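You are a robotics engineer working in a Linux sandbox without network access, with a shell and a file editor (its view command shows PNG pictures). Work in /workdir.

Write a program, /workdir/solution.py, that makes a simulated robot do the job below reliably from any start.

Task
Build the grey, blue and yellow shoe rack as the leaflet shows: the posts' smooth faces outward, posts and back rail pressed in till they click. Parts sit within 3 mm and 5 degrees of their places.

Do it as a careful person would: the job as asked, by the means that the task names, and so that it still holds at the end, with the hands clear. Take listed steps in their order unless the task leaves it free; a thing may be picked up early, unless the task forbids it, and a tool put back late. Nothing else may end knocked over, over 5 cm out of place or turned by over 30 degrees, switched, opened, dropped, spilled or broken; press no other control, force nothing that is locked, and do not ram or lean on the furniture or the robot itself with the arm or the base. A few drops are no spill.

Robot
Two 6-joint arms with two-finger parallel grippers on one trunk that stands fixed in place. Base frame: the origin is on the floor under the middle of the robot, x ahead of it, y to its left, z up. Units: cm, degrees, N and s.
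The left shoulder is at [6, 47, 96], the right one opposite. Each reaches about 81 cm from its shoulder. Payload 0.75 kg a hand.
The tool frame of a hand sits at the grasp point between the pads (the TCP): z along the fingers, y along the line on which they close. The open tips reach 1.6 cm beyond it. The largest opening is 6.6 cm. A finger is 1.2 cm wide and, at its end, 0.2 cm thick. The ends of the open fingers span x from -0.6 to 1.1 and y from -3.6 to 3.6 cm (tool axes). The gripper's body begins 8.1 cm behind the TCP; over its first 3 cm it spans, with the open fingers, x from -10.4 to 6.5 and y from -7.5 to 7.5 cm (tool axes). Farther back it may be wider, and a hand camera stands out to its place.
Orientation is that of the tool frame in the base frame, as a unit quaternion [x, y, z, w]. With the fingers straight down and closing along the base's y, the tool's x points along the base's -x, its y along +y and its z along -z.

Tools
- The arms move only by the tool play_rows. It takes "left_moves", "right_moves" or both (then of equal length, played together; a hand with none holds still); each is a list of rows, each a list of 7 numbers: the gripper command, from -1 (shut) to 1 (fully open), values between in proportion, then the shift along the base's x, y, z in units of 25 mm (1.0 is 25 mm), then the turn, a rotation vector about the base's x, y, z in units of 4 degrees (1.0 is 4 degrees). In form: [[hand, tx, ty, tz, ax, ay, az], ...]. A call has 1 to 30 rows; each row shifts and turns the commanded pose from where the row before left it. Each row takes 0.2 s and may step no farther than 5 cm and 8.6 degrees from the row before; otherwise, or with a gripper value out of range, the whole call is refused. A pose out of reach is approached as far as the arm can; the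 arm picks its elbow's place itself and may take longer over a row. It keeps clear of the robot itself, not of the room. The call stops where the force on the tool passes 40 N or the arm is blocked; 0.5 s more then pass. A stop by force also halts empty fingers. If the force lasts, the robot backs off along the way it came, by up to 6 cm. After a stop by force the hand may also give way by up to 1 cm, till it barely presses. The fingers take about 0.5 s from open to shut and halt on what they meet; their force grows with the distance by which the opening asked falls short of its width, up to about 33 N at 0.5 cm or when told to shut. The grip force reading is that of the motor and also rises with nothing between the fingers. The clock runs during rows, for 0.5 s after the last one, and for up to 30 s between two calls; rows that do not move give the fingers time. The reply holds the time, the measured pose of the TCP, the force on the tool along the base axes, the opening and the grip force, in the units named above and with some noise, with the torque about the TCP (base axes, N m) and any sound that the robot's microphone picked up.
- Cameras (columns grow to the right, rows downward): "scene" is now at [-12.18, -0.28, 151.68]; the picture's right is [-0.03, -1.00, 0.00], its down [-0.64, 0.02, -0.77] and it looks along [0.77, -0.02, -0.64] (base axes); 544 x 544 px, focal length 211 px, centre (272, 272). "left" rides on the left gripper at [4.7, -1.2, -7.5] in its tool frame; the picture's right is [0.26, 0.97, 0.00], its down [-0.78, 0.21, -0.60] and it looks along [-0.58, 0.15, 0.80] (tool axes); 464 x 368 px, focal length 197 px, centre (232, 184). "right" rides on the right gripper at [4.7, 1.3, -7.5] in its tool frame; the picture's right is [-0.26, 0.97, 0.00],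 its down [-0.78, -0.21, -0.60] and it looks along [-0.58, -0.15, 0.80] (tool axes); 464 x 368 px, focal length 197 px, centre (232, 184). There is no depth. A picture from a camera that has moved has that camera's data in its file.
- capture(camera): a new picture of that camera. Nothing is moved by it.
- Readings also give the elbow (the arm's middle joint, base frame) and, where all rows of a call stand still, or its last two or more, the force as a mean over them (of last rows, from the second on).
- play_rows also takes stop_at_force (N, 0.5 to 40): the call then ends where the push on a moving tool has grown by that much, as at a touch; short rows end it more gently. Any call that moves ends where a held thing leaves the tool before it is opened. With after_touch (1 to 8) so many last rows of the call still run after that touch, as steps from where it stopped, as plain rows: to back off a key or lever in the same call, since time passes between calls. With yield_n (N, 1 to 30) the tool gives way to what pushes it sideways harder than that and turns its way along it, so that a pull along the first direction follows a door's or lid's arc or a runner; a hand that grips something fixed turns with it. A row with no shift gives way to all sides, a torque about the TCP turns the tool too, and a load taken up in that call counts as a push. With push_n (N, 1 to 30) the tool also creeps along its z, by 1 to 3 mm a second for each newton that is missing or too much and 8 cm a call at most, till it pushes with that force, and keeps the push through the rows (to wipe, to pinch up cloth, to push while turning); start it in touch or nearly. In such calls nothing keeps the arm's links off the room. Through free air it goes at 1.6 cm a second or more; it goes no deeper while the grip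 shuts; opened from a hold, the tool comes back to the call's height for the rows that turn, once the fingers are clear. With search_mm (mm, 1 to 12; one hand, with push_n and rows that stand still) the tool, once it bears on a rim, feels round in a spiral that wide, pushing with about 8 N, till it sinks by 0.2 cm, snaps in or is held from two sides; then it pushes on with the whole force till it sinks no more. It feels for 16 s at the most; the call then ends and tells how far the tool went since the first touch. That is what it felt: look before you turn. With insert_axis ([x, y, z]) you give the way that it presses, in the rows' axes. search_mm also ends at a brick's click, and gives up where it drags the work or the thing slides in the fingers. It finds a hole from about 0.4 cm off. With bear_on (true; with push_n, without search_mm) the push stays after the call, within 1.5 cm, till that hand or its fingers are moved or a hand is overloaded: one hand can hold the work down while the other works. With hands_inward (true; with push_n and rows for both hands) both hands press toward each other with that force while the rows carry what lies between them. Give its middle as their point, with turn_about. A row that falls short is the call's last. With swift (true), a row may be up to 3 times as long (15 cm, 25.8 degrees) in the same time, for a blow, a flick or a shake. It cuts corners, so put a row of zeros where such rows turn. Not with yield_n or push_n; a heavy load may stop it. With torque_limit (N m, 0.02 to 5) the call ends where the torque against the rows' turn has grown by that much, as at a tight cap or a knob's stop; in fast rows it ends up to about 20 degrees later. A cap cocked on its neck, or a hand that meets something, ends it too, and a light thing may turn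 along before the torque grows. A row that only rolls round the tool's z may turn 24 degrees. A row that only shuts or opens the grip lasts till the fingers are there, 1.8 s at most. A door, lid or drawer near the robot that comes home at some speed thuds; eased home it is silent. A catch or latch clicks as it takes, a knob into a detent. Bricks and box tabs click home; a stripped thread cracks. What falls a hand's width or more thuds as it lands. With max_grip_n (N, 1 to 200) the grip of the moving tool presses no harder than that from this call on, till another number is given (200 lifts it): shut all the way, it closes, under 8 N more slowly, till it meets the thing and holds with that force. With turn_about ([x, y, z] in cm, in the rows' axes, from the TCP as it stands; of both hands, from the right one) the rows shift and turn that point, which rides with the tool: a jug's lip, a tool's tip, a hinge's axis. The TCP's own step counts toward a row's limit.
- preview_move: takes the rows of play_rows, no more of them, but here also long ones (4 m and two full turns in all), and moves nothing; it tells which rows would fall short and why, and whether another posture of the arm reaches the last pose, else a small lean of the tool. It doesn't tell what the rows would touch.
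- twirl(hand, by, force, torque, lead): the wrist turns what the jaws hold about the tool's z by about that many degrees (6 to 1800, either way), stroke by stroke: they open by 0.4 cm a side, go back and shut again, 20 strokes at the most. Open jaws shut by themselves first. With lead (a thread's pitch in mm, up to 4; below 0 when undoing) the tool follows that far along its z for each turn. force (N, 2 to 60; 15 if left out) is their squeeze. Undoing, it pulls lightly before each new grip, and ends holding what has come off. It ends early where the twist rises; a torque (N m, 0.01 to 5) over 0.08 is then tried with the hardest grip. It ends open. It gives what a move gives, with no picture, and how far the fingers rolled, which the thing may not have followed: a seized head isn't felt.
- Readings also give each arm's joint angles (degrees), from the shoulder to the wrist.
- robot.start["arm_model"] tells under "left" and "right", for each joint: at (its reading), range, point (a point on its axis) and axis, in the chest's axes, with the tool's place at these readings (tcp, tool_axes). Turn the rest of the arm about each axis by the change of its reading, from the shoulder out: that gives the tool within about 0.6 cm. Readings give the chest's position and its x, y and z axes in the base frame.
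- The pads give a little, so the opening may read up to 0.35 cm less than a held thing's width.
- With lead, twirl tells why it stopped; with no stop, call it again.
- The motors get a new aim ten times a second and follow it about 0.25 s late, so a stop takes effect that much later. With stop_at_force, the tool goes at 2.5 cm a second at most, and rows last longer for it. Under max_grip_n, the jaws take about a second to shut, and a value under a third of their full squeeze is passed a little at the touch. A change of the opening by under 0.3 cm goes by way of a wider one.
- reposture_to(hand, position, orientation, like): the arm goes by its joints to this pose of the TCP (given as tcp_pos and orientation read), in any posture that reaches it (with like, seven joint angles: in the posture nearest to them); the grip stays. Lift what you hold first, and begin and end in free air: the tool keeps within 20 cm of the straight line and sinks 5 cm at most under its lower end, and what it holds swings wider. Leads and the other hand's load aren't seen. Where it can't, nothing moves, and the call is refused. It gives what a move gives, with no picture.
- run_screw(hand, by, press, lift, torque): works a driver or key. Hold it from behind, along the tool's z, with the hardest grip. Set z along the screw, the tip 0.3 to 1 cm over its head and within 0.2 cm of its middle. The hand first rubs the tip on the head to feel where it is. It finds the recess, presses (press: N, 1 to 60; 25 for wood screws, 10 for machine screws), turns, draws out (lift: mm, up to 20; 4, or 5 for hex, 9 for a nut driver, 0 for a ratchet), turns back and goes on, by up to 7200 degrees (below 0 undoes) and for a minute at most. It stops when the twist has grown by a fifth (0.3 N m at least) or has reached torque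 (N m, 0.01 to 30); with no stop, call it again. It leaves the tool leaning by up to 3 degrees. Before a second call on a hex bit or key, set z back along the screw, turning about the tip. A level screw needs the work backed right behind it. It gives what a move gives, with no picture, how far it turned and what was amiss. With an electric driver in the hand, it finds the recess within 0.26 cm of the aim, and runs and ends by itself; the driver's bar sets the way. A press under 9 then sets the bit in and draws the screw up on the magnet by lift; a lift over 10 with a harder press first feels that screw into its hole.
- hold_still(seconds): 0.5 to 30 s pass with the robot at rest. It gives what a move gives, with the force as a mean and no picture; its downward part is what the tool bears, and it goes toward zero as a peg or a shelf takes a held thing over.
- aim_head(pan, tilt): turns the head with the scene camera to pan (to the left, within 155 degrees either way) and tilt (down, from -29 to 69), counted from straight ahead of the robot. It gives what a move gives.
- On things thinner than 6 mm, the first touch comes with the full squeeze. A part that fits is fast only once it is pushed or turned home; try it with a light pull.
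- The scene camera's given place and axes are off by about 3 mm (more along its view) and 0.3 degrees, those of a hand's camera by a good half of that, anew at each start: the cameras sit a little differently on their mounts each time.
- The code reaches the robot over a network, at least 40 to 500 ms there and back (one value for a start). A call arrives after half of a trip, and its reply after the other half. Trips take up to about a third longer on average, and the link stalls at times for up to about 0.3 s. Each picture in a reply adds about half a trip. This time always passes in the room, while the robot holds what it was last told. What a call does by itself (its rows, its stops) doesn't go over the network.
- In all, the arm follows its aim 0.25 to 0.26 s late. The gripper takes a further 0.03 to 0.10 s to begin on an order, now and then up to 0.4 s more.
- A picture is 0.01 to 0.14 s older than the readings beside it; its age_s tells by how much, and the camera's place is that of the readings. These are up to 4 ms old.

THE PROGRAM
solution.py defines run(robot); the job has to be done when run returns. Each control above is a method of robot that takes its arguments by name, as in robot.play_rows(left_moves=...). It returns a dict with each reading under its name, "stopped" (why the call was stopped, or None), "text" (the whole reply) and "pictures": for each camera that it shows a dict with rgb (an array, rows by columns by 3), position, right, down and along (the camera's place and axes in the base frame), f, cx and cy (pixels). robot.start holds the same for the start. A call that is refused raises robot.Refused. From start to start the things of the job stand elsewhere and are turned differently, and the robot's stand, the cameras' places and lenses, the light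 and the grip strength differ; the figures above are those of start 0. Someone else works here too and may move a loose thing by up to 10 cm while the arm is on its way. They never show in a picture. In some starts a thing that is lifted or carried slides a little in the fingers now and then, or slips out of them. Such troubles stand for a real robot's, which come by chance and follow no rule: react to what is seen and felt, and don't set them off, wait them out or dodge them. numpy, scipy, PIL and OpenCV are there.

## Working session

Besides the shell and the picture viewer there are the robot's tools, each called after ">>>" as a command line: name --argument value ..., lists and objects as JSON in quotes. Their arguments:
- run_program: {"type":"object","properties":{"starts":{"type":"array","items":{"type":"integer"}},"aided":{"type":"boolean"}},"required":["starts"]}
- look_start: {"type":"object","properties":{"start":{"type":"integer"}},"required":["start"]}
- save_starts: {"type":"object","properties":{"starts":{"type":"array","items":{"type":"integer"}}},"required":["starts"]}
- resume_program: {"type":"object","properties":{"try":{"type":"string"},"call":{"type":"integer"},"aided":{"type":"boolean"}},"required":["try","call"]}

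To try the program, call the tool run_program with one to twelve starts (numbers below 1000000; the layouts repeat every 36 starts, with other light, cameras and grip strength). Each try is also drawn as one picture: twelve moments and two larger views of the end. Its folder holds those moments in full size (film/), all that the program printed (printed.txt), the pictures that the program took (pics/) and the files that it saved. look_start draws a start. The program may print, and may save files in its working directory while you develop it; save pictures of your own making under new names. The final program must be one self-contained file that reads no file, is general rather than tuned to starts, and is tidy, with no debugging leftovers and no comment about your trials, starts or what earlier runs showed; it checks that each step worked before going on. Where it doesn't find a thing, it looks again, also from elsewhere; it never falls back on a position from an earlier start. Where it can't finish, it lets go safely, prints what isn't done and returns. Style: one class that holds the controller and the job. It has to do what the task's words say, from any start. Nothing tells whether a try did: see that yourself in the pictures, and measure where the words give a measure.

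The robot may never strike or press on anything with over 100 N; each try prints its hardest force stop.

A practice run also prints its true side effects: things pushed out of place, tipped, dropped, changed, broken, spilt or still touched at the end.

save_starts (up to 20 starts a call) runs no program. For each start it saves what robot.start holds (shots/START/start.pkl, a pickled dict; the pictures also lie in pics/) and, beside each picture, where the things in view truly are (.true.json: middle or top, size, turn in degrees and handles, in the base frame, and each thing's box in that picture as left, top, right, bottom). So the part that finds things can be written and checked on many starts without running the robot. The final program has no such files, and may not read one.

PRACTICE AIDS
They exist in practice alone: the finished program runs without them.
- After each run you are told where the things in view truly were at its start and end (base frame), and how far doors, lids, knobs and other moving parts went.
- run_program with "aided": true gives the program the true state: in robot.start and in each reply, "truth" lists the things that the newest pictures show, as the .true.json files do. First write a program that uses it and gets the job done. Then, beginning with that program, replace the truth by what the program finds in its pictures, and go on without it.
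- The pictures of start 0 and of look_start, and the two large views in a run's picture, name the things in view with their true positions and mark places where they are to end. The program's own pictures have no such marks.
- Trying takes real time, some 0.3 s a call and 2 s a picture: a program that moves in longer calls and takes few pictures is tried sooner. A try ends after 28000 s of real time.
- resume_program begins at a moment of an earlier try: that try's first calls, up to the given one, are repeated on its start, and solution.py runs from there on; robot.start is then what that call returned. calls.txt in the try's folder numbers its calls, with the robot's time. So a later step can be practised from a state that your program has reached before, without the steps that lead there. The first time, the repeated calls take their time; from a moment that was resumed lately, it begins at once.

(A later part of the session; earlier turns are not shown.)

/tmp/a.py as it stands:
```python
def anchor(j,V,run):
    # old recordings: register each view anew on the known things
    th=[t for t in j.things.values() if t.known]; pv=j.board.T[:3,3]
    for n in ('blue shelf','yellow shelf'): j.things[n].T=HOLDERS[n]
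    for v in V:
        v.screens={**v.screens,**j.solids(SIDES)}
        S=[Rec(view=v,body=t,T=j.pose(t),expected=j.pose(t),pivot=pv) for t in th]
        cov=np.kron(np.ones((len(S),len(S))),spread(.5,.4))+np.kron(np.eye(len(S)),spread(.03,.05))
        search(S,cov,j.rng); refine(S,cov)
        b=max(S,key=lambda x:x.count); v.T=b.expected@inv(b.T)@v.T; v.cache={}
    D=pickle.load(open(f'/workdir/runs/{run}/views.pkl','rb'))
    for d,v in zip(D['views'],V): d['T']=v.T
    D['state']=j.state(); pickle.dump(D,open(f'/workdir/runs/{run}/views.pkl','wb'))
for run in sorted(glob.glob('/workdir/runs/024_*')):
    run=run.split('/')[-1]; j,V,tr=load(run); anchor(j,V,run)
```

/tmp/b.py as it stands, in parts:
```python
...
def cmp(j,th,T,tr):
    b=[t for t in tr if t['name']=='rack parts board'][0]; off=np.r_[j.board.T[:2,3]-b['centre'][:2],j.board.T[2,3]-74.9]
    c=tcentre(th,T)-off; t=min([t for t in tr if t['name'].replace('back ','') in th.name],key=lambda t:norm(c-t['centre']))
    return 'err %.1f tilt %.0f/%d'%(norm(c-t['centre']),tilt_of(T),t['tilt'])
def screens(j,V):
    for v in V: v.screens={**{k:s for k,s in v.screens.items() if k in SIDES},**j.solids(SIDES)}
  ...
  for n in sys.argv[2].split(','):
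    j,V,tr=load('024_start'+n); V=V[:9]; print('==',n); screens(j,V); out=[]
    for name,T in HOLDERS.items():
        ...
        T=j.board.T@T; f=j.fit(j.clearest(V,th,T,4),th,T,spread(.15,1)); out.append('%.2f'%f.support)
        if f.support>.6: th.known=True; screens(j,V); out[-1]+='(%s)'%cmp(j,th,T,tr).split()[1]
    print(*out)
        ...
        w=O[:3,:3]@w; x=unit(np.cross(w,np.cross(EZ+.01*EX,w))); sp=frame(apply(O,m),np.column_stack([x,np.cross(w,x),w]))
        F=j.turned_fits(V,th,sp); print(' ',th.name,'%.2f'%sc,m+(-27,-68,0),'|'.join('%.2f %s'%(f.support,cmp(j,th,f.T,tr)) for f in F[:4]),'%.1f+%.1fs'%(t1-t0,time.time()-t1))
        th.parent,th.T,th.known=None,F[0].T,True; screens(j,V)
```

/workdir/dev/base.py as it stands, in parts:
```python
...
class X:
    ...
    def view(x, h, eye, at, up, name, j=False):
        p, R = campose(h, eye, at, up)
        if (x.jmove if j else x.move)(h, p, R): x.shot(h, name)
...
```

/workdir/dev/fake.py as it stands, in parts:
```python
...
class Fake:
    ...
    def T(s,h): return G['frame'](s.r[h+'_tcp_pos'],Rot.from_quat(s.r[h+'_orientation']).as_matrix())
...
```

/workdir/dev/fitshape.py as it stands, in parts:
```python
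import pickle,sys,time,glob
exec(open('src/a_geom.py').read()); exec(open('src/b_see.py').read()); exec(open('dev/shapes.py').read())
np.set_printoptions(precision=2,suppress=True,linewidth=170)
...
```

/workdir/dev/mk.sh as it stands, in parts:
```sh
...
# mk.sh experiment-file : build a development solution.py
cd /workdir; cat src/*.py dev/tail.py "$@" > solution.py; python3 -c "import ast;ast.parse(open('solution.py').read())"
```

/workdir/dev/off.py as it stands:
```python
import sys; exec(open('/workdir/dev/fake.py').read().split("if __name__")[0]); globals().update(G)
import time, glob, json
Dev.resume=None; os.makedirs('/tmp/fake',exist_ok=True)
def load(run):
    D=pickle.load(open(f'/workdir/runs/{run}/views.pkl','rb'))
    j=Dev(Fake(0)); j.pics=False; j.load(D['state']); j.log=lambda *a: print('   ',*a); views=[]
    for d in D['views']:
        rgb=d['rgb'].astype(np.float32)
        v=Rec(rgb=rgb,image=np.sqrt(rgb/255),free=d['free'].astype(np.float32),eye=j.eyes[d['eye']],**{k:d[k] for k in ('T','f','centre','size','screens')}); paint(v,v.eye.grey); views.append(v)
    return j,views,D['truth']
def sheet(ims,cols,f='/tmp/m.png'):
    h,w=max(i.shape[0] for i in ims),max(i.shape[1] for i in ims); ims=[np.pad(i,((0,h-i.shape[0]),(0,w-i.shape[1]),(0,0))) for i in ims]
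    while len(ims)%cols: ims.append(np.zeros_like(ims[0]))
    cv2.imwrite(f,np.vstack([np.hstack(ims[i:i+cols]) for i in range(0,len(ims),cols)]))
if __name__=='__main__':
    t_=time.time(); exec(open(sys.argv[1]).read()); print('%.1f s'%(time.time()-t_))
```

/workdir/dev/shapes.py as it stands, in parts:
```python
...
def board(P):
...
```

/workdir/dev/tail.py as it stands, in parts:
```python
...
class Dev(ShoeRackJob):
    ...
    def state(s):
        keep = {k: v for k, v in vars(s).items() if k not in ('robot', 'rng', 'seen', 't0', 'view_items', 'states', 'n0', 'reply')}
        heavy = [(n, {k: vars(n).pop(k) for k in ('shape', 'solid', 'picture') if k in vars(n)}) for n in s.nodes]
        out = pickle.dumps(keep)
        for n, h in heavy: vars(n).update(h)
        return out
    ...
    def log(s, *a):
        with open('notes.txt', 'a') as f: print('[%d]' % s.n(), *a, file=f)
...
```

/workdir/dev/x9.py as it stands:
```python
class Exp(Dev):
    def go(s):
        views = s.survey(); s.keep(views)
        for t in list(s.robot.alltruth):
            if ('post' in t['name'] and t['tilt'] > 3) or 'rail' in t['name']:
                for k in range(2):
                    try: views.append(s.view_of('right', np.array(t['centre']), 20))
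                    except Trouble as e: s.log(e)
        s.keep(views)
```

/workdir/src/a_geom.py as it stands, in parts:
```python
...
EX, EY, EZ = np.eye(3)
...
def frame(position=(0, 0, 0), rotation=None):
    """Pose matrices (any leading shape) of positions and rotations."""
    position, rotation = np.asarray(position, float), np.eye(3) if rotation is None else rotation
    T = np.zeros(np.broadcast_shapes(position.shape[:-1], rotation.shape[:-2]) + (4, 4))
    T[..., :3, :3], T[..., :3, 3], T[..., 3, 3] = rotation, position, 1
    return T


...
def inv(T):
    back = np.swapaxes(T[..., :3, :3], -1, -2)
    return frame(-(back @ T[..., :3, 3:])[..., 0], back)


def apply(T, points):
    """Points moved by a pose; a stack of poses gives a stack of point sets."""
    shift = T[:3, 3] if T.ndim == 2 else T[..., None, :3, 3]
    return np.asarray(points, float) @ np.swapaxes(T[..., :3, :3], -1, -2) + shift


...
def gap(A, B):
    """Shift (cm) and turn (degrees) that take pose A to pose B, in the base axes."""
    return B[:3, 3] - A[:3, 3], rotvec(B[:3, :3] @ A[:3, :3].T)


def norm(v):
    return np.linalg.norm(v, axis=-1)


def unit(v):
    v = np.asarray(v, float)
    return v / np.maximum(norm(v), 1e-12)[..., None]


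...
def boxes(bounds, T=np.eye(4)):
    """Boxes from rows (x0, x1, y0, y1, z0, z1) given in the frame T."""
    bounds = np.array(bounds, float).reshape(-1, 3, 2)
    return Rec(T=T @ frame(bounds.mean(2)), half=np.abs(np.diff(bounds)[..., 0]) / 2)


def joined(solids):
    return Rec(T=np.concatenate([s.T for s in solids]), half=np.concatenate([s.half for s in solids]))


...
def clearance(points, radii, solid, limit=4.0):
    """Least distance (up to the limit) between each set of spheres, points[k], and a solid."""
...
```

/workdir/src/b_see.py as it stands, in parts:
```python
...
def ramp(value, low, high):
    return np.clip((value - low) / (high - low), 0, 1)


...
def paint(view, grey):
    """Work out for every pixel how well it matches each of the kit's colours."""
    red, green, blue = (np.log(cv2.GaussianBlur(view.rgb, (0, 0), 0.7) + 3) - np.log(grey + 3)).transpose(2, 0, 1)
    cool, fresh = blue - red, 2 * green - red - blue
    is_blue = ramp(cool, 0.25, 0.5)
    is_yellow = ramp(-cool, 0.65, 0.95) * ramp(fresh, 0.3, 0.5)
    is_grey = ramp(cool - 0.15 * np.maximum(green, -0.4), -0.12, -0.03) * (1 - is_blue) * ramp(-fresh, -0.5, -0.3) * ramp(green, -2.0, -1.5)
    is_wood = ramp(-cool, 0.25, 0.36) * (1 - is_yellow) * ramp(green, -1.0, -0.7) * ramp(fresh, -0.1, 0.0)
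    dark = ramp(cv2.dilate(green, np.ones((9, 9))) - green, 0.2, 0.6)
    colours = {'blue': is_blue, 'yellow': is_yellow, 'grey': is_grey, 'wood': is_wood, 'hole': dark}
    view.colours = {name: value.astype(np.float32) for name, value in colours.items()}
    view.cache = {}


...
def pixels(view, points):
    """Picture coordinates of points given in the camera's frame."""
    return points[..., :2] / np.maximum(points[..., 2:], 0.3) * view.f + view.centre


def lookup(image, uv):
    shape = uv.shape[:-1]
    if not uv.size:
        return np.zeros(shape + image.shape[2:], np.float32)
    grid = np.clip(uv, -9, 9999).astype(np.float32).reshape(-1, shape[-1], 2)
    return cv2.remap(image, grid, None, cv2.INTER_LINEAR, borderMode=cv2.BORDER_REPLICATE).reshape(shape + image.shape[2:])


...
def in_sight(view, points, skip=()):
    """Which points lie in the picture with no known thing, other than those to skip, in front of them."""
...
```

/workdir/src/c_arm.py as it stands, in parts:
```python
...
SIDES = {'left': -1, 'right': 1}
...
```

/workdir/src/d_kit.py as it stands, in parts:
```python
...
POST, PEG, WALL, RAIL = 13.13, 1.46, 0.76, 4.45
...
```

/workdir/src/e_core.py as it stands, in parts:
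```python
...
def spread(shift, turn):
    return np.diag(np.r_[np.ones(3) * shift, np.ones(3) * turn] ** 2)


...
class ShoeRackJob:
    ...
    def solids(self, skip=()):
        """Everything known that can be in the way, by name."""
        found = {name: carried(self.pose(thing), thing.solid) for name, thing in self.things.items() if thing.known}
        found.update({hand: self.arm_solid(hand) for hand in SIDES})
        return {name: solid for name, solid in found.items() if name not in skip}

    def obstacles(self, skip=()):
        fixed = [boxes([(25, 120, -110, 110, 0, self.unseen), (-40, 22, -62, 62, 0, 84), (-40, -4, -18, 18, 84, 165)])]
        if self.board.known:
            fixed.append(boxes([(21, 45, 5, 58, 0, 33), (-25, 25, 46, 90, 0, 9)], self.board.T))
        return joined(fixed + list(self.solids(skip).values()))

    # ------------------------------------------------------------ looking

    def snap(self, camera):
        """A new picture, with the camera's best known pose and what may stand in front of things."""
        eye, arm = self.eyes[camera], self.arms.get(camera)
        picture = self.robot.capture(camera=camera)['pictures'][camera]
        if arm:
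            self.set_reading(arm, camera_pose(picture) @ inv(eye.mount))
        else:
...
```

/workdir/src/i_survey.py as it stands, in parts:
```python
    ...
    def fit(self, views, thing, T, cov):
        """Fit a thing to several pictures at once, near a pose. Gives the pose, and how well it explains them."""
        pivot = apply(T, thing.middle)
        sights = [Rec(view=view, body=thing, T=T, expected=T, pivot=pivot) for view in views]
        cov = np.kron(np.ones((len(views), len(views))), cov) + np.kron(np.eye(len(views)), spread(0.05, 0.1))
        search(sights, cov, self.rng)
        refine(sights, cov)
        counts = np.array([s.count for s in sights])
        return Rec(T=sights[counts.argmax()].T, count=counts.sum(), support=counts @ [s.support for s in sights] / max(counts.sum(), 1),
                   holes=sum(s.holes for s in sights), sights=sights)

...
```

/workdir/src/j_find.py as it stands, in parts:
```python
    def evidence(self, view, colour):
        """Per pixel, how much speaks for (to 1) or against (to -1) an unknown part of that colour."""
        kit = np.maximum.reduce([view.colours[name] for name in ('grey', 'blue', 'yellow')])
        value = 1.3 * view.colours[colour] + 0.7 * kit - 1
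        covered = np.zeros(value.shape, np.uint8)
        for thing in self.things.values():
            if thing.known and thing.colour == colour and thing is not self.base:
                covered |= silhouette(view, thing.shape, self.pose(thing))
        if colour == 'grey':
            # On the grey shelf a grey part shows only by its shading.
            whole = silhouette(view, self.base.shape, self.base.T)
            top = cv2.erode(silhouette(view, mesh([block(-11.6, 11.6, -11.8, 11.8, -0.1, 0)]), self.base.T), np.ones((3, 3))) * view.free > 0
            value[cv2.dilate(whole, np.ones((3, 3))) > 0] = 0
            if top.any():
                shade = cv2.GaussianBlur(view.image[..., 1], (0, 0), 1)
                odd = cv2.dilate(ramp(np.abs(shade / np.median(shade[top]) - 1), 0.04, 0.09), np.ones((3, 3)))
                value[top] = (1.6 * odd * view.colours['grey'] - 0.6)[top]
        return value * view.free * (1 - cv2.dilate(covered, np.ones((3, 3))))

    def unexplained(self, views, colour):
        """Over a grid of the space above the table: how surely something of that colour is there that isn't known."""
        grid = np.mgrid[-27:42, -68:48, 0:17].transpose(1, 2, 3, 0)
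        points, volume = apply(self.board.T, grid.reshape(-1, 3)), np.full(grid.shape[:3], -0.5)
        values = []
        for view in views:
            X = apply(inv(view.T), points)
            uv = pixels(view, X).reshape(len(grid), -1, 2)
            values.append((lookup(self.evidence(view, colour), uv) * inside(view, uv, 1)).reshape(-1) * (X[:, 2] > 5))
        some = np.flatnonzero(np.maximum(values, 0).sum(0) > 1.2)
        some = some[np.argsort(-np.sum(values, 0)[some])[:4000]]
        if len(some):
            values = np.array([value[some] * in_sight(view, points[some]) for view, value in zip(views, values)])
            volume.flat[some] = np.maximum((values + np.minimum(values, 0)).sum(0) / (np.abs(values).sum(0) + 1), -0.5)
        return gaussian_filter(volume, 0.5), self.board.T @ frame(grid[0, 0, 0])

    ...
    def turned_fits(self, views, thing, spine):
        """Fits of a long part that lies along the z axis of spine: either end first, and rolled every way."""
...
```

```bash
cd /workdir; python3 - <<'E'
p='src/j_find.py'; s=open(p).read()
s=s.replace('''        some = np.flatnonzero(np.maximum(values, 0).sum(0) > 1.2)
''','''        some = np.flatnonzero((np.maximum(values, 0).sum(0) > 1.2) & (points[:, 0] > 22))
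        some = some[clearance(points[some, None], 0, joined([self.keep_out(), *self.solids(SIDES).values()]), 1) > -0.4] if len(some) else some
''')
open(p,'w').write(s)
p='src/e_core.py'; s=open(p).read()
old=s[s.index("    def obstacles(self, skip=()):"):s.index("    # ------------------------------------------------------------ looking")]
new='''    def keep_out(self):
        """Where the leaflet stands, and the things beyond the board's left end lie."""
        return boxes([(21, 45, 5, 58, -1, 33), (-25, 25, 45, 90, -1, 9)], self.board.T)

    def obstacles(self, skip=()):
        fixed = boxes([(25, 120, -110, 110, 0, self.unseen), (-40, 22, -62, 62, 0, 84), (-40, -4, -18, 18, 84, 165)])
        return joined([fixed, *([self.keep_out()] if self.board.known else []), *self.solids(skip).values()])

'''
s=s.replace(old,new)
open(p,'w').write(s)
p='dev/tail.py'; s=open(p).read()
s=s.replace("'n0', 'reply')","'n0', 'reply', 'log')")
open(p,'w').write(s)
E
dev/mk.sh dev/x9.py; OMP_NUM_THREADS=1 python3 dev/off.py /tmp/a.py
sed -i 's/F\[:4\]/F[:3]/' /tmp/b.py
OMP_NUM_THREADS=1 python3 dev/off.py /tmp/b.py 0,1,5,7,8,9 > /tmp/o1 & OMP_NUM_THREADS=1 python3 dev/off.py /tmp/b.py 10,11,12,19,20,21 > /tmp/o2; wait; cat /tmp/o1 /tmp/o2 | sed 's/ err//g; s/ tilt//g; s/ post//; s/ [0-9.]*+[0-9.]*s$//'
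```

```text
16.1 s
== 0
0.19 0.69(0.1) 0.09 0.73(0.1) 0.90(0.1) 0.88(0.1) 0.92(0.1) 0.86(0.1) 0.39
  grey corner 1 0.64 [ -9 -14   1] 0.60 0.9 93/90|0.57 0.7 94/90|0.56 2.6 94/90
  blue corner 1 0.73 [ 11 -12   1] 0.67 0.3 88/87|0.66 0.3 88/87|0.53 0.4 90/87
  yellow rail -0.18 [-15 -49   2] 0.36 10.0 15/0|0.34 10.8 49/0|0.32 10.0 16/0
== 1
0.64(0.1) 0.09 0.16 0.75(0.3) 0.80(0.2) 0.82(0.2) 0.80(0.2) 0.84(0.2) 0.21
  grey corner 2 0.43 [-12 -37   1] 0.67 3.0 88/90|0.66 2.6 89/90|0.62 0.8 91/90
  blue corner 1 0.67 [-11 -15   1] 0.84 0.0 89/90|0.61 0.2 92/90|0.53 3.3 86/90
  yellow rail 0.39 [ 23 -21   2] 0.72 0.5 2/0|0.72 1.1 11/0|0.72 1.1 11/0
== 5
0.89(0.3) 0.87(0.4) 0.88(0.2) 0.16 0.85(0.3) 0.83(0.3) 0.77(0.2) 0.89(0.3) 0.27
  blue corner 2 0.47 [ -1 -38   9] 0.86 0.4 12/12|0.85 0.4 12/12|0.67 0.5 168/12
  yellow rail 0.21 [ 16 -43   0] 0.19 9.6 83/90|0.18 8.9 99/90|0.15 9.5 106/90
== 7
0.18 0.66(0.0) 0.61(0.0) 0.62(0.0) 0.83(0.0) 0.78(0.0) 0.89(0.0) 0.70(0.0) 0.16
  grey corner 1 0.25 [ 17 -18   2] 0.78 0.2 108/107|0.77 0.2 108/107|0.77 0.2 108/107
  yellow rail 0.51 [ 24 -18   2] 0.74 0.0 3/0|0.73 0.0 3/0|0.62 1.5 177/0
== 8
0.16 0.13 0.14 0.75(0.2) 0.72(0.1) 0.70(0.2) 0.71(0.2) 0.76(0.2) 0.29
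  grey corner 1 0.60 [-6 -8  3] 0.74 0.3 90/90|0.73 0.2 90/90|0.70 0.2 91/90
  grey corner 2 0.40 [ -5 -35   0] 0.43 5.4 157/90|0.43 5.9 21/90|0.38 6.3 24/90
  blue corner 1 0.56 [ 0 -8  3] 0.79 0.3 88/90|0.78 0.4 87/90|0.72 2.9 85/90
  yellow rail 0.24 [  7 -19   4] 0.49 4.9 1/0|0.45 4.5 0/0|0.44 4.7 6/0
== 9
0.68(0.2) 0.74(0.4) 0.10 0.12 0.67(0.3) 0.70(0.4) 0.75(0.3) 0.59 0.22
  blue corner 1 0.73 [  1 -22   3] 0.61 0.5 88/89|0.61 0.5 89/89|0.46 0.9 89/89
  blue corner 2 0.32 [-15 -36   0] 0.37 3.8 21/90|0.36 5.3 159/90|0.34 5.6 22/90
  blue side 2 0.04 [ -7 -36   0] 0.46 57.7 175/0|0.43 57.2 4/0|0.36 58.3 2/0
  yellow rail 0.65 [ 21 -21   0] 0.87 0.2 99/98|0.87 0.2 99/98|0.78 3.1 100/98
20.3 s
== 10
0.19 0.15 0.13 0.86(0.4) 0.83(0.2) 0.73(0.3) 0.73(0.2) 0.78(0.3) 0.28
  grey corner 1 0.61 [ -4 -30   2] 0.90 0.3 90/90|0.89 0.3 90/90|0.74 0.5 90/90
  grey corner 2 0.43 [ -4 -10   2] 0.76 3.2 78/79|0.74 0.3 79/79|0.61 0.4 102/79
  blue corner 1 0.68 [-16 -16   0] 0.91 0.4 90/90|0.75 3.6 91/90|0.73 2.7 93/90
  yellow rail 0.34 [ 23 -17   2] 0.85 0.3 11/0|0.85 0.3 11/0|0.71 1.4 169/0
== 11
0.19 0.18 0.50 0.52 0.75(0.2) 0.76(0.2) 0.69(0.2) 0.71(0.2) 0.26
  grey corner 1 0.65 [-8 -7  0] 0.76 0.8 81/88|0.56 1.7 73/88|0.56 1.6 104/88
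  grey corner 2 0.04 [ 7 39  9] 0.50 50.1 13/88|0.42 50.1 166/88|0.37 49.4 166/88
  blue corner 1 0.29 [ -1 -21  11] 0.42 0.9 14/0|0.40 1.2 9/0|0.40 2.7 169/0
  blue corner 2 0.28 [ -2 -29  16] 0.33 3.6 25/0|0.32 5.6 164/0|0.31 5.6 16/0
  yellow rail 0.50 [ 22 -31   0] 0.60 1.9 71/97|0.59 1.9 71/97|0.58 0.7 106/97
== 12
0.22 0.88(0.0) 0.44 0.14 0.85(0.0) 0.86(0.0) 0.88(0.0) 0.84(0.0) 0.73(0.1)
  grey corner 1 0.54 [-10 -16   0] 0.82 0.0 90/90|0.73 3.3 90/90|0.68 3.3 88/90
  blue corner 1 0.69 [ -2 -28   2] 0.76 0.0 90/90|0.76 0.0 90/90|0.65 0.2 91/90
  blue corner 2 0.36 [  1 -22   8] 0.87 0.1 9/9|0.85 0.1 9/9|0.66 0.1 172/9
== 19
0.72(0.0) 0.17 0.69(0.1) 0.19 0.84(0.0) 0.76(0.1) 0.84(0.1) 0.88(0.1) 0.32
  grey corner 2 0.40 [  3 -37   2] 0.76 2.9 83/83|0.69 2.6 85/83|0.67 2.7 93/83
  blue corner 2 0.43 [ -2 -34   3] 0.77 0.8 98/100|0.75 0.8 98/100|0.74 0.8 81/100
  yellow rail 0.17 [ 23 -34   0] 0.17 10.0 94/0|0.16 11.4 86/0|0.13 8.9 81/0
== 20
0.65(0.2) 0.80(0.2) 0.13 0.18 0.84(0.2) 0.83(0.3) 0.88(0.2) 0.85(0.3) 0.17
  blue corner 1 0.69 [ -4 -14   0] 0.74 0.3 91/90|0.60 3.0 95/90|0.58 0.5 93/90
  blue corner 2 0.51 [  0 -30   3] 0.78 0.2 89/90|0.76 0.2 89/90|0.65 2.7 79/90
  yellow rail 0.26 [ 16 -40   0] 0.16 9.0 102/90|0.16 10.4 83/90|0.11 8.5 98/90
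== 21
0.62(0.1) 0.20 0.10 0.75(0.1) 0.78(0.1) 0.82(0.2) 0.81(0.1) 0.83(0.1) 0.23
  grey corner 2 0.74 [ 28 -47   1] 0.03 38.4 103/19|0.02 38.0 79/19|0.01 37.7 107/19
  blue corner 1 0.65 [  0 -14   3] 0.68 0.2 88/87|0.66 0.3 88/87|0.57 0.5 90/87
  yellow rail 0.67 [ 30 -16   2] 0.83 0.2 3/0|0.82 0.2 3/0|0.80 0.2 3/0
24.3 s
```

```bash
cd /workdir; cat > /tmp/a.py <<'E'
exec(open('/tmp/b.py').read())
ims=[]
for n,ks,c in (('0',(0,8,9),'yellow'),('5',(0,6,7),'yellow'),('21',(0,5,6),'grey'),('19',(0,7,6),'yellow')):
    j,V,tr=load('024_start'+n)
    for k in ks:
        v=V[k]; e=j.evidence(v,c); a=v.rgb[:,:,::-1].astype(np.uint8); b=np.dstack([np.clip(-e,0,1)*255,np.clip(e,0,1)*255,np.clip(e,0,1)*255]).astype(np.uint8)
        if k==0: a,b=[cv2.resize(x[110:326,136:408],(464,368)) for x in (a,b)]
        else: a,b=a[::-1,::-1],b[::-1,::-1]
        ims+=[cv2.resize(x,None,fx=.68,fy=.68,interpolation=cv2.INTER_AREA) for x in (a,b)]
sheet(ims,6)
E
OMP_NUM_THREADS=1 python3 dev/off.py /tmp/a.py
```

```text
1.4 s
```

View /tmp/m.png

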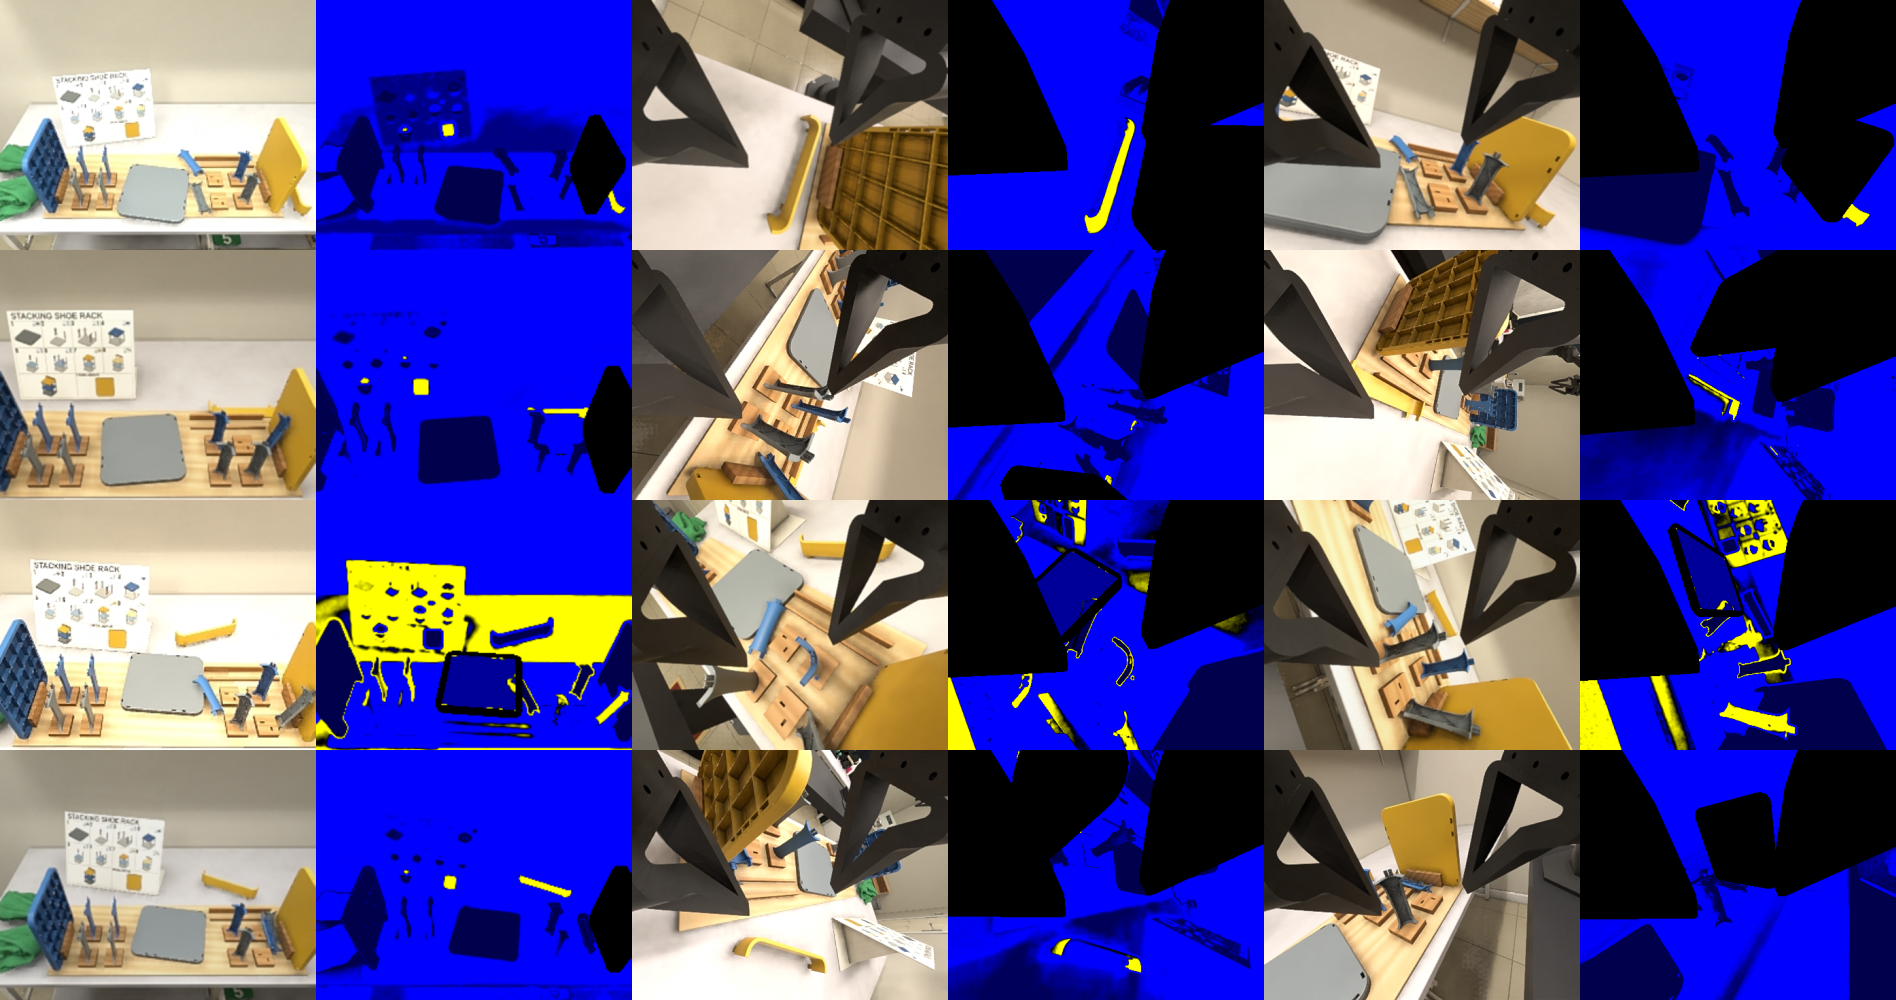

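```bash
cd /workdir; cat > /tmp/a.py <<'E'
exec(open('/tmp/b.py').read())
Y=[];Wd=[]
for n in '0,1,5,7,8,9,10,12,19,20,21'.split(','):
    j,V,tr=load('024_start'+n); th=j.things['yellow rail']
    b=[t for t in tr if t['name']=='rack parts board'][0]; off=np.r_[j.board.T[:2,3]-b['centre'][:2],0]
    t=[t for t in tr if 'rail' in t['name']][0]; a=np.radians(t['yaw']); w=np.array([np.cos(a),np.sin(a),0]); sp=frame(t['centre']+off,np.column_stack([EZ,np.cross(w,EZ),w]))
    F=j.turned_fits(V,th,sp); print(n,*['%.2f %s|'%(f.support,cmp(j,th,f.T,tr)) for f in F[:3]])
    for v in V:
        L=(np.log(cv2.GaussianBlur(v.rgb,(0,0),.7)+3)-np.log(v.eye.grey+3)); f=np.dstack([L[...,0]-L[...,2],2*L[...,1]-L[...,0]-L[...,2],v.rgb[...,0],v.rgb[...,1]])
        P=apply(F[0].T,[(x,-.38,z) for x in np.arange(-10,10,.5) for z in (1,2.2,3.4)]); P=P[in_sight(v,P)]
        if len(P) and norm(v.T[:3,3]-P[0])<45 and abs(unit(P[0]-v.T[:3,3])@F[0].T[:3,1])>.4: Y.append(lookup(f,pixels(v,apply(inv(v.T),P))))
        P=apply(j.board.T,[(x,y,0) for x in np.arange(-16,16,.9) for y in np.arange(17,38,.9)]); P=P[in_sight(v,P)]
        if len(P): Wd.append(lookup(f,pixels(v,apply(inv(v.T),P))))
Y,Wd=np.vstack(Y),np.vstack(Wd); Wd=Wd[Wd[:,0]>.05]; Y=Y[Y[:,0]>.05]
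for lo,hi in ((0,120),(120,180),(180,215),(215,235),(235,248),(248,256)):
    print(lo,hi,end=' ')
    for A in (Y,Wd):
        B=A[(A[:,3]>=lo)&(A[:,3]<hi)]; print(len(B),*([np.percentile(B[:,k],[5,20,50,90,99]) for k in (0,1)] if len(B) else []),end=' || ')
    print()
E
OMP_NUM_THREADS=1 python3 dev/off.py /tmp/a.py
```

```text
0 0.61 err 1.3 tilt 178/0| 0.57 err 2.2 tilt 17/0| 0.56 err 2.2 tilt 17/0|
1 0.81 err 0.7 tilt 2/0| 0.80 err 0.7 tilt 2/0| 0.69 err 1.2 tilt 178/0|
5 0.85 err 0.5 tilt 90/90| 0.85 err 0.5 tilt 90/90| 0.68 err 1.1 tilt 88/90|
7 0.77 err 0.9 tilt 1/0| 0.63 err 1.1 tilt 179/0| 0.57 err 3.1 tilt 12/0|
8 0.85 err 0.4 tilt 0/0| 0.84 err 0.4 tilt 0/0| 0.71 err 1.6 tilt 179/0|
9 0.86 err 0.2 tilt 101/98| 0.86 err 0.2 tilt 101/98| 0.84 err 0.2 tilt 101/98|
10 0.81 err 0.1 tilt 2/0| 0.73 err 0.1 tilt 2/0| 0.63 err 1.5 tilt 178/0|
12 0.58 err 0.4 tilt 2/0| 0.58 err 0.1 tilt 0/0| 0.54 err 0.1 tilt 1/0|
19 0.81 err 0.8 tilt 2/0| 0.81 err 0.8 tilt 2/0| 0.67 err 1.1 tilt 178/0|
20 0.79 err 0.2 tilt 89/90| 0.79 err 0.2 tilt 89/90| 0.71 err 2.3 tilt 76/90|
21 0.74 err 0.8 tilt 13/0| 0.73 err 0.7 tilt 13/0| 0.63 err 2.0 tilt 167/0|
0 120 395 [1.13 1.2  1.47 1.69 1.81] [0.54 0.61 0.78 0.99 1.07] || 2815 [0.09 0.14 0.25 0.75 1.06] [-0.03  0.01  0.03  0.15  0.25] || 
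120 180 1318 [1.11 1.2  1.3  1.43 1.69] [0.57 0.65 0.74 0.84 1.02] || 9119 [0.24 0.46 0.52 0.58 0.68] [0.01 0.09 0.12 0.14 0.16] || 
180 215 319 [0.78 1.05 1.14 1.29 1.43] [0.41 0.6  0.75 0.82 0.92] || 8981 [0.36 0.44 0.48 0.53 0.56] [0.07 0.1  0.12 0.15 0.16] || 
215 235 398 [0.63 0.8  0.97 1.13 1.21] [0.42 0.58 0.69 0.89 0.95] || 5995 [0.32 0.37 0.42 0.47 0.51] [0.1  0.12 0.14 0.18 0.22] || 
235 248 143 [0.64 0.74 0.96 1.05 1.11] [0.58 0.66 0.84 0.96 1.06] || 2156 [0.22 0.27 0.33 0.4  0.44] [0.1  0.14 0.18 0.23 0.28] || 
248 256 345 [0.57 0.63 0.73 1.02 1.09] [0.56 0.62 0.73 1.01 1.08] || 1009 [0.14 0.19 0.25 0.34 0.38] [0.11 0.16 0.21 0.26 0.3 ] || 
15.7 s
```

```bash
cd /workdir; python3 - <<'E'
p='src/b_see.py'; s=open(p).read()
s=s.replace("is_yellow = ramp(-cool, 0.65, 0.95) * ramp(fresh, 0.3, 0.5)","is_yellow = ramp(-cool, 0.4, 0.55) * ramp(fresh, 0.3, 0.48)")
s=s.replace("    is_wood = ramp","    is_grey *= ramp(-view.rgb.min(2), -250, -238)\n    is_wood = ramp")
s+='''

def ribs_agree(view, thing, T):
    """Evidence, and its weight, that a post shows ribs where its inner face would be and none on its smooth one."""
    eye = apply(inv(T), view.T[:3, 3])
    facing = unit(eye - (0, 0, 6.5))[0]
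    weight = ramp(abs(facing), 0.4, 0.7) * ramp(-norm(eye), -50, -30)
    points = apply(T, [(-0.05 if facing > 0 else -WALL, y, z) for y in (-0.5, 0, 0.5) for z in np.arange(2.0, 11.5, 0.4)])
    points = points[in_sight(view, points, [thing.name])]
    if len(points) < 30 or not weight:
        return np.zeros(2)
    uv = [pixels(view, apply(inv(view.T), points + step * T[:3, 2])) for step in (-0.35, 0, 0.35)]
    before, at, after = (np.log(lookup(view.image, spot).mean(1) + 0.05) for spot in uv)
    return np.array([np.abs(before + after - 2 * at).mean() * np.sign(-facing), 1]) * weight
'''
open(p,'w').write(s)
p='src/i_survey.py'; s=open(p).read()
s=s.replace("np.kron(np.eye(len(views)), spread(0.05, 0.1))","np.kron(np.eye(len(views)), spread(0.12, 0.2))")
open(p,'w').write(s)
p='src/j_find.py'; s=open(p).read()
s=s.replace("        return value * view.free * (1 - cv2.dilate(covered, np.ones((3, 3))))","        return cv2.dilate(value, np.ones((2, 2) if view.eye.parent is None else (4, 4))) * view.free * (1 - cv2.dilate(covered, np.ones((7, 7))))")
s=s.replace("sum(0) > 1.2)","sum(0) > 0.8)")
open(p,'w').write(s)
E
dev/mk.sh dev/x9.py
python3 - <<'E'
s=open('/tmp/b.py').read()
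s=s.replace("V=V[:9]; print","VA=V; V=V[:9]; print").replace("screens(j,V)","screens(j,VA)").replace("def screens(j,VA)","def screens(j,V)")
s=s.replace("F=j.turned_fits(V,th,sp);","F=distinct(j.turned_fits(VA,th,sp));")
s=s.replace("'%.2f %s'%(f.support,cmp(j,th,f.T,tr))","'%.2f %s %s'%(f.support,ribs(f),cmp(j,th,f.T,tr))")
s=s.replace("f.support>.6:","f.support>.55:")
s='''def distinct(F):
    out=[]
    for f in F:
        if all(norm(gap(f.T,g.T)[1])>25 for g in out): out.append(f)
    return out
def ribs(f):
    r=sum(ribs_agree(s.view,s.body,s.T) for s in f.sights); return 'r%+.0f'%(1000*r[0]/r[1]) if r[1] and f.sights[0].body.kind!='rail' else 'r-'
'''+s
open('/tmp/b.py','w').write(s)
E
OMP_NUM_THREADS=1 python3 dev/off.py /tmp/b.py 0,1,5,7,8,9 > /tmp/o1 & OMP_NUM_THREADS=1 python3 dev/off.py /tmp/b.py 10,11,12,19,20,21 > /tmp/o2; wait; cat /tmp/o1 /tmp/o2 | sed 's/ err//g; s/ tilt//g; s/ post//; s/ [0-9.]*+[0-9.]*s$//; s/(0\.[0-9])//g'
```

```text
== 0
0.21 0.71 0.09 0.76 0.90 0.90 0.93 0.88 0.39
  grey corner 1 0.76 [ -8 -14   0] 0.60 r-28 3.4 96/90|0.56 r+30 0.7 95/90|0.53 r- 1.9 102/90
  blue corner 1 0.77 [ 11 -12   1] 0.87 r-3 0.5 88/87|0.52 r+3 2.8 89/87|0.47 r+3 3.0 87/87
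  yellow rail 0.52 [ -4 -49   1] 0.87 r- 0.4 1/0|0.49 r- 0.8 175/0|0.45 r- 3.6 61/0
== 1
0.73 0.10 0.16 0.76 0.81 0.82 0.81 0.84 0.20
  grey corner 2 0.68 [-12 -36   1] 0.69 r+20 0.7 87/90|0.62 r- 3.8 89/90|0.61 r-23 3.0 88/90
  blue corner 1 0.75 [-11 -15   1] 0.82 r+50 0.2 89/90|0.57 r+47 0.2 93/90|0.57 r+36 1.3 82/90
  yellow rail 0.71 [ 23 -21   2] 0.86 r- 0.6 1/0|0.73 r- 1.2 178/0|0.45 r- 2.1 10/0
== 5
0.89 0.88 0.89 0.18 0.87 0.83 0.80 0.89 0.30
  blue corner 2 0.67 [ -2 -38  12] 0.86 r+68 0.4 12/12|0.54 r+72 0.3 179/12|0.49 r-60 3.8 3/12
  yellow rail 0.69 [ 15 -35   0] 0.89 r- 0.5 90/90|0.72 r- 1.2 82/90
== 7
0.17 0.70 0.80 0.58 0.87 0.82 0.90 0.85 0.24
  grey corner 1 0.66 [ 17 -19   2] 0.71 r+25 0.2 108/107|0.55 r+26 0.1 77/107|0.54 r-22 3.3 108/107
  yellow rail 0.74 [ 24 -18   2] 0.82 r- 0.4 2/0|0.66 r- 0.9 178/0|0.59 r- 2.9 2/0
== 8
0.16 0.15 0.15 0.75 0.74 0.70 0.69 0.77 0.27
  grey corner 1 0.73 [-5 -8  3] 0.65 r+38 0.3 92/90|0.58 r-31 2.8 93/90|0.49 r-32 3.1 82/90
  grey corner 2 0.59 [ -9 -35   1] 0.84 r+42 0.4 91/90|0.57 r+34 1.3 78/90|0.57 r-28 3.4 96/90
  blue corner 1 0.70 [ 0 -8  3] 0.83 r+32 0.4 90/90|0.61 r-41 2.5 90/90
  yellow rail 0.43 [  6 -25   3] 0.94 r- 0.4 1/0|0.78 r- 1.0 179/0
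== 9
0.76 0.77 0.14 0.13 0.70 0.70 0.80 0.67 0.23
  blue corner 1 0.79 [  1 -23   3] 0.86 r-4 0.4 89/89|0.64 r+4 2.2 89/89|0.54 r-3 0.4 93/89
  blue corner 2 0.59 [-12 -36   0] 0.76 r+34 0.5 89/90|0.62 r+31 0.4 92/90|0.60 r- 3.5 89/90
  yellow rail 0.81 [ 21 -22   0] 0.86 r- 0.2 101/98|0.80 r- 2.9 101/98
35.4 s
== 10
0.19 0.15 0.13 0.87 0.88 0.87 0.90 0.85 0.31
  grey corner 1 0.78 [ -5 -31   2] 0.77 r+50 0.3 90/90|0.65 r-54 3.1 90/90|0.65 r-70 3.4 89/90
  grey corner 2 0.67 [ -4 -10   2] 0.86 r+40 0.3 80/79|0.69 r+36 0.3 105/79|0.68 r-40 3.5 79/79
  blue corner 1 0.79 [-16 -16   0] 0.89 r+68 0.4 90/90|0.71 r-62 3.4 90/90|0.67 r-62 2.9 92/90
  yellow rail 0.75 [ 23 -18   2] 0.84 r- 0.1 2/0|0.68 r- 1.5 178/0
== 11
0.19 0.17 0.54 0.49 0.73 0.76 0.69 0.73 0.26
  grey corner 1 0.77 [-8 -7  0] 0.77 r-3 0.8 80/88|0.59 r+3 1.7 73/88|0.55 r-3 1.1 82/88
  grey corner 2 0.38 [  1 -20  16] 0.23 r+50 17.1 11/14|0.23 r+53 17.6 14/14|0.22 r-56 19.8 4/14
  blue corner 1 0.56 [  0 -22  10] 0.51 r-40 2.5 5/0|0.51 r-40 3.4 0/0|0.41 r+43 1.4 1/0
  blue corner 2 0.53 [ -2 -29  16] 0.38 r-60 4.4 2/0|0.34 r+66 6.9 3/0|0.33 r-68 3.9 2/0
  yellow rail 0.68 [ 21 -33   0] 0.61 r- 0.6 105/97|0.56 r- 1.9 70/97|0.50 r- 3.4 71/97
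== 12
0.21 0.89 0.45 0.14 0.85 0.86 0.86 0.81 0.78
  grey corner 1 0.71 [-10 -16   0] 0.80 r+45 0.3 89/90|0.79 r-49 3.3 88/90|0.70 r+39 1.3 84/90
  blue corner 1 0.79 [ -3 -28   3] 0.80 r+68 0.2 90/90|0.64 r-65 2.6 90/90|0.60 r-96 3.5 90/90
  blue corner 2 0.48 [  2 -23  14] 0.79 r+62 0.3 9/9|0.36 r+84 2.0 170/9|0.25 r-116 5.0 7/9
== 19
0.74 0.17 0.84 0.19 0.84 0.78 0.82 0.87 0.36
  grey corner 2 0.61 [  3 -37   2] 0.67 r+59 1.0 79/83|0.67 r-69 2.7 84/83|0.66 r-86 3.2 83/83
  blue corner 2 0.62 [ -2 -34   3] 0.85 r+65 0.2 100/100|0.65 r+49 0.2 82/100|0.53 r-39 1.7 84/100
  yellow rail 0.54 [ 26 -24   3] 0.84 r- 0.9 1/0|0.68 r- 1.0 179/0|0.51 r- 2.6 2/0
== 20
0.83 0.82 0.13 0.14 0.87 0.86 0.89 0.85 0.29
  blue corner 1 0.80 [ -4 -14   0] 0.80 r+45 0.5 91/90|0.62 r-52 3.0 92/90|0.61 r- 3.2 94/90
  blue corner 2 0.68 [  0 -30   3] 0.88 r+43 0.3 90/90|0.68 r-43 2.7 90/90|0.64 r-44 3.6 91/90
  yellow rail 0.72 [ 16 -31   1] 0.86 r- 0.3 90/90|0.81 r- 3.7 80/90|0.64 r- 2.8 86/90
== 21
0.72 0.24 0.11 0.76 0.79 0.83 0.81 0.84 0.31
  grey corner 2 0.54 [ -9 -37   7] 0.81 r+51 0.1 18/19|0.66 r-42 3.5 18/19|0.56 r-40 3.4 162/19
  blue corner 1 0.77 [  1 -14   3] 0.79 r-3 0.2 87/87|0.62 r-3 0.1 92/87|0.59 r+3 2.5 85/87
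  yellow rail 0.78 [ 31 -16   0] 0.83 r- 0.4 2/0|0.69 r- 1.5 178/0|0.51 r- 2.7 2/0
32.5 s
```

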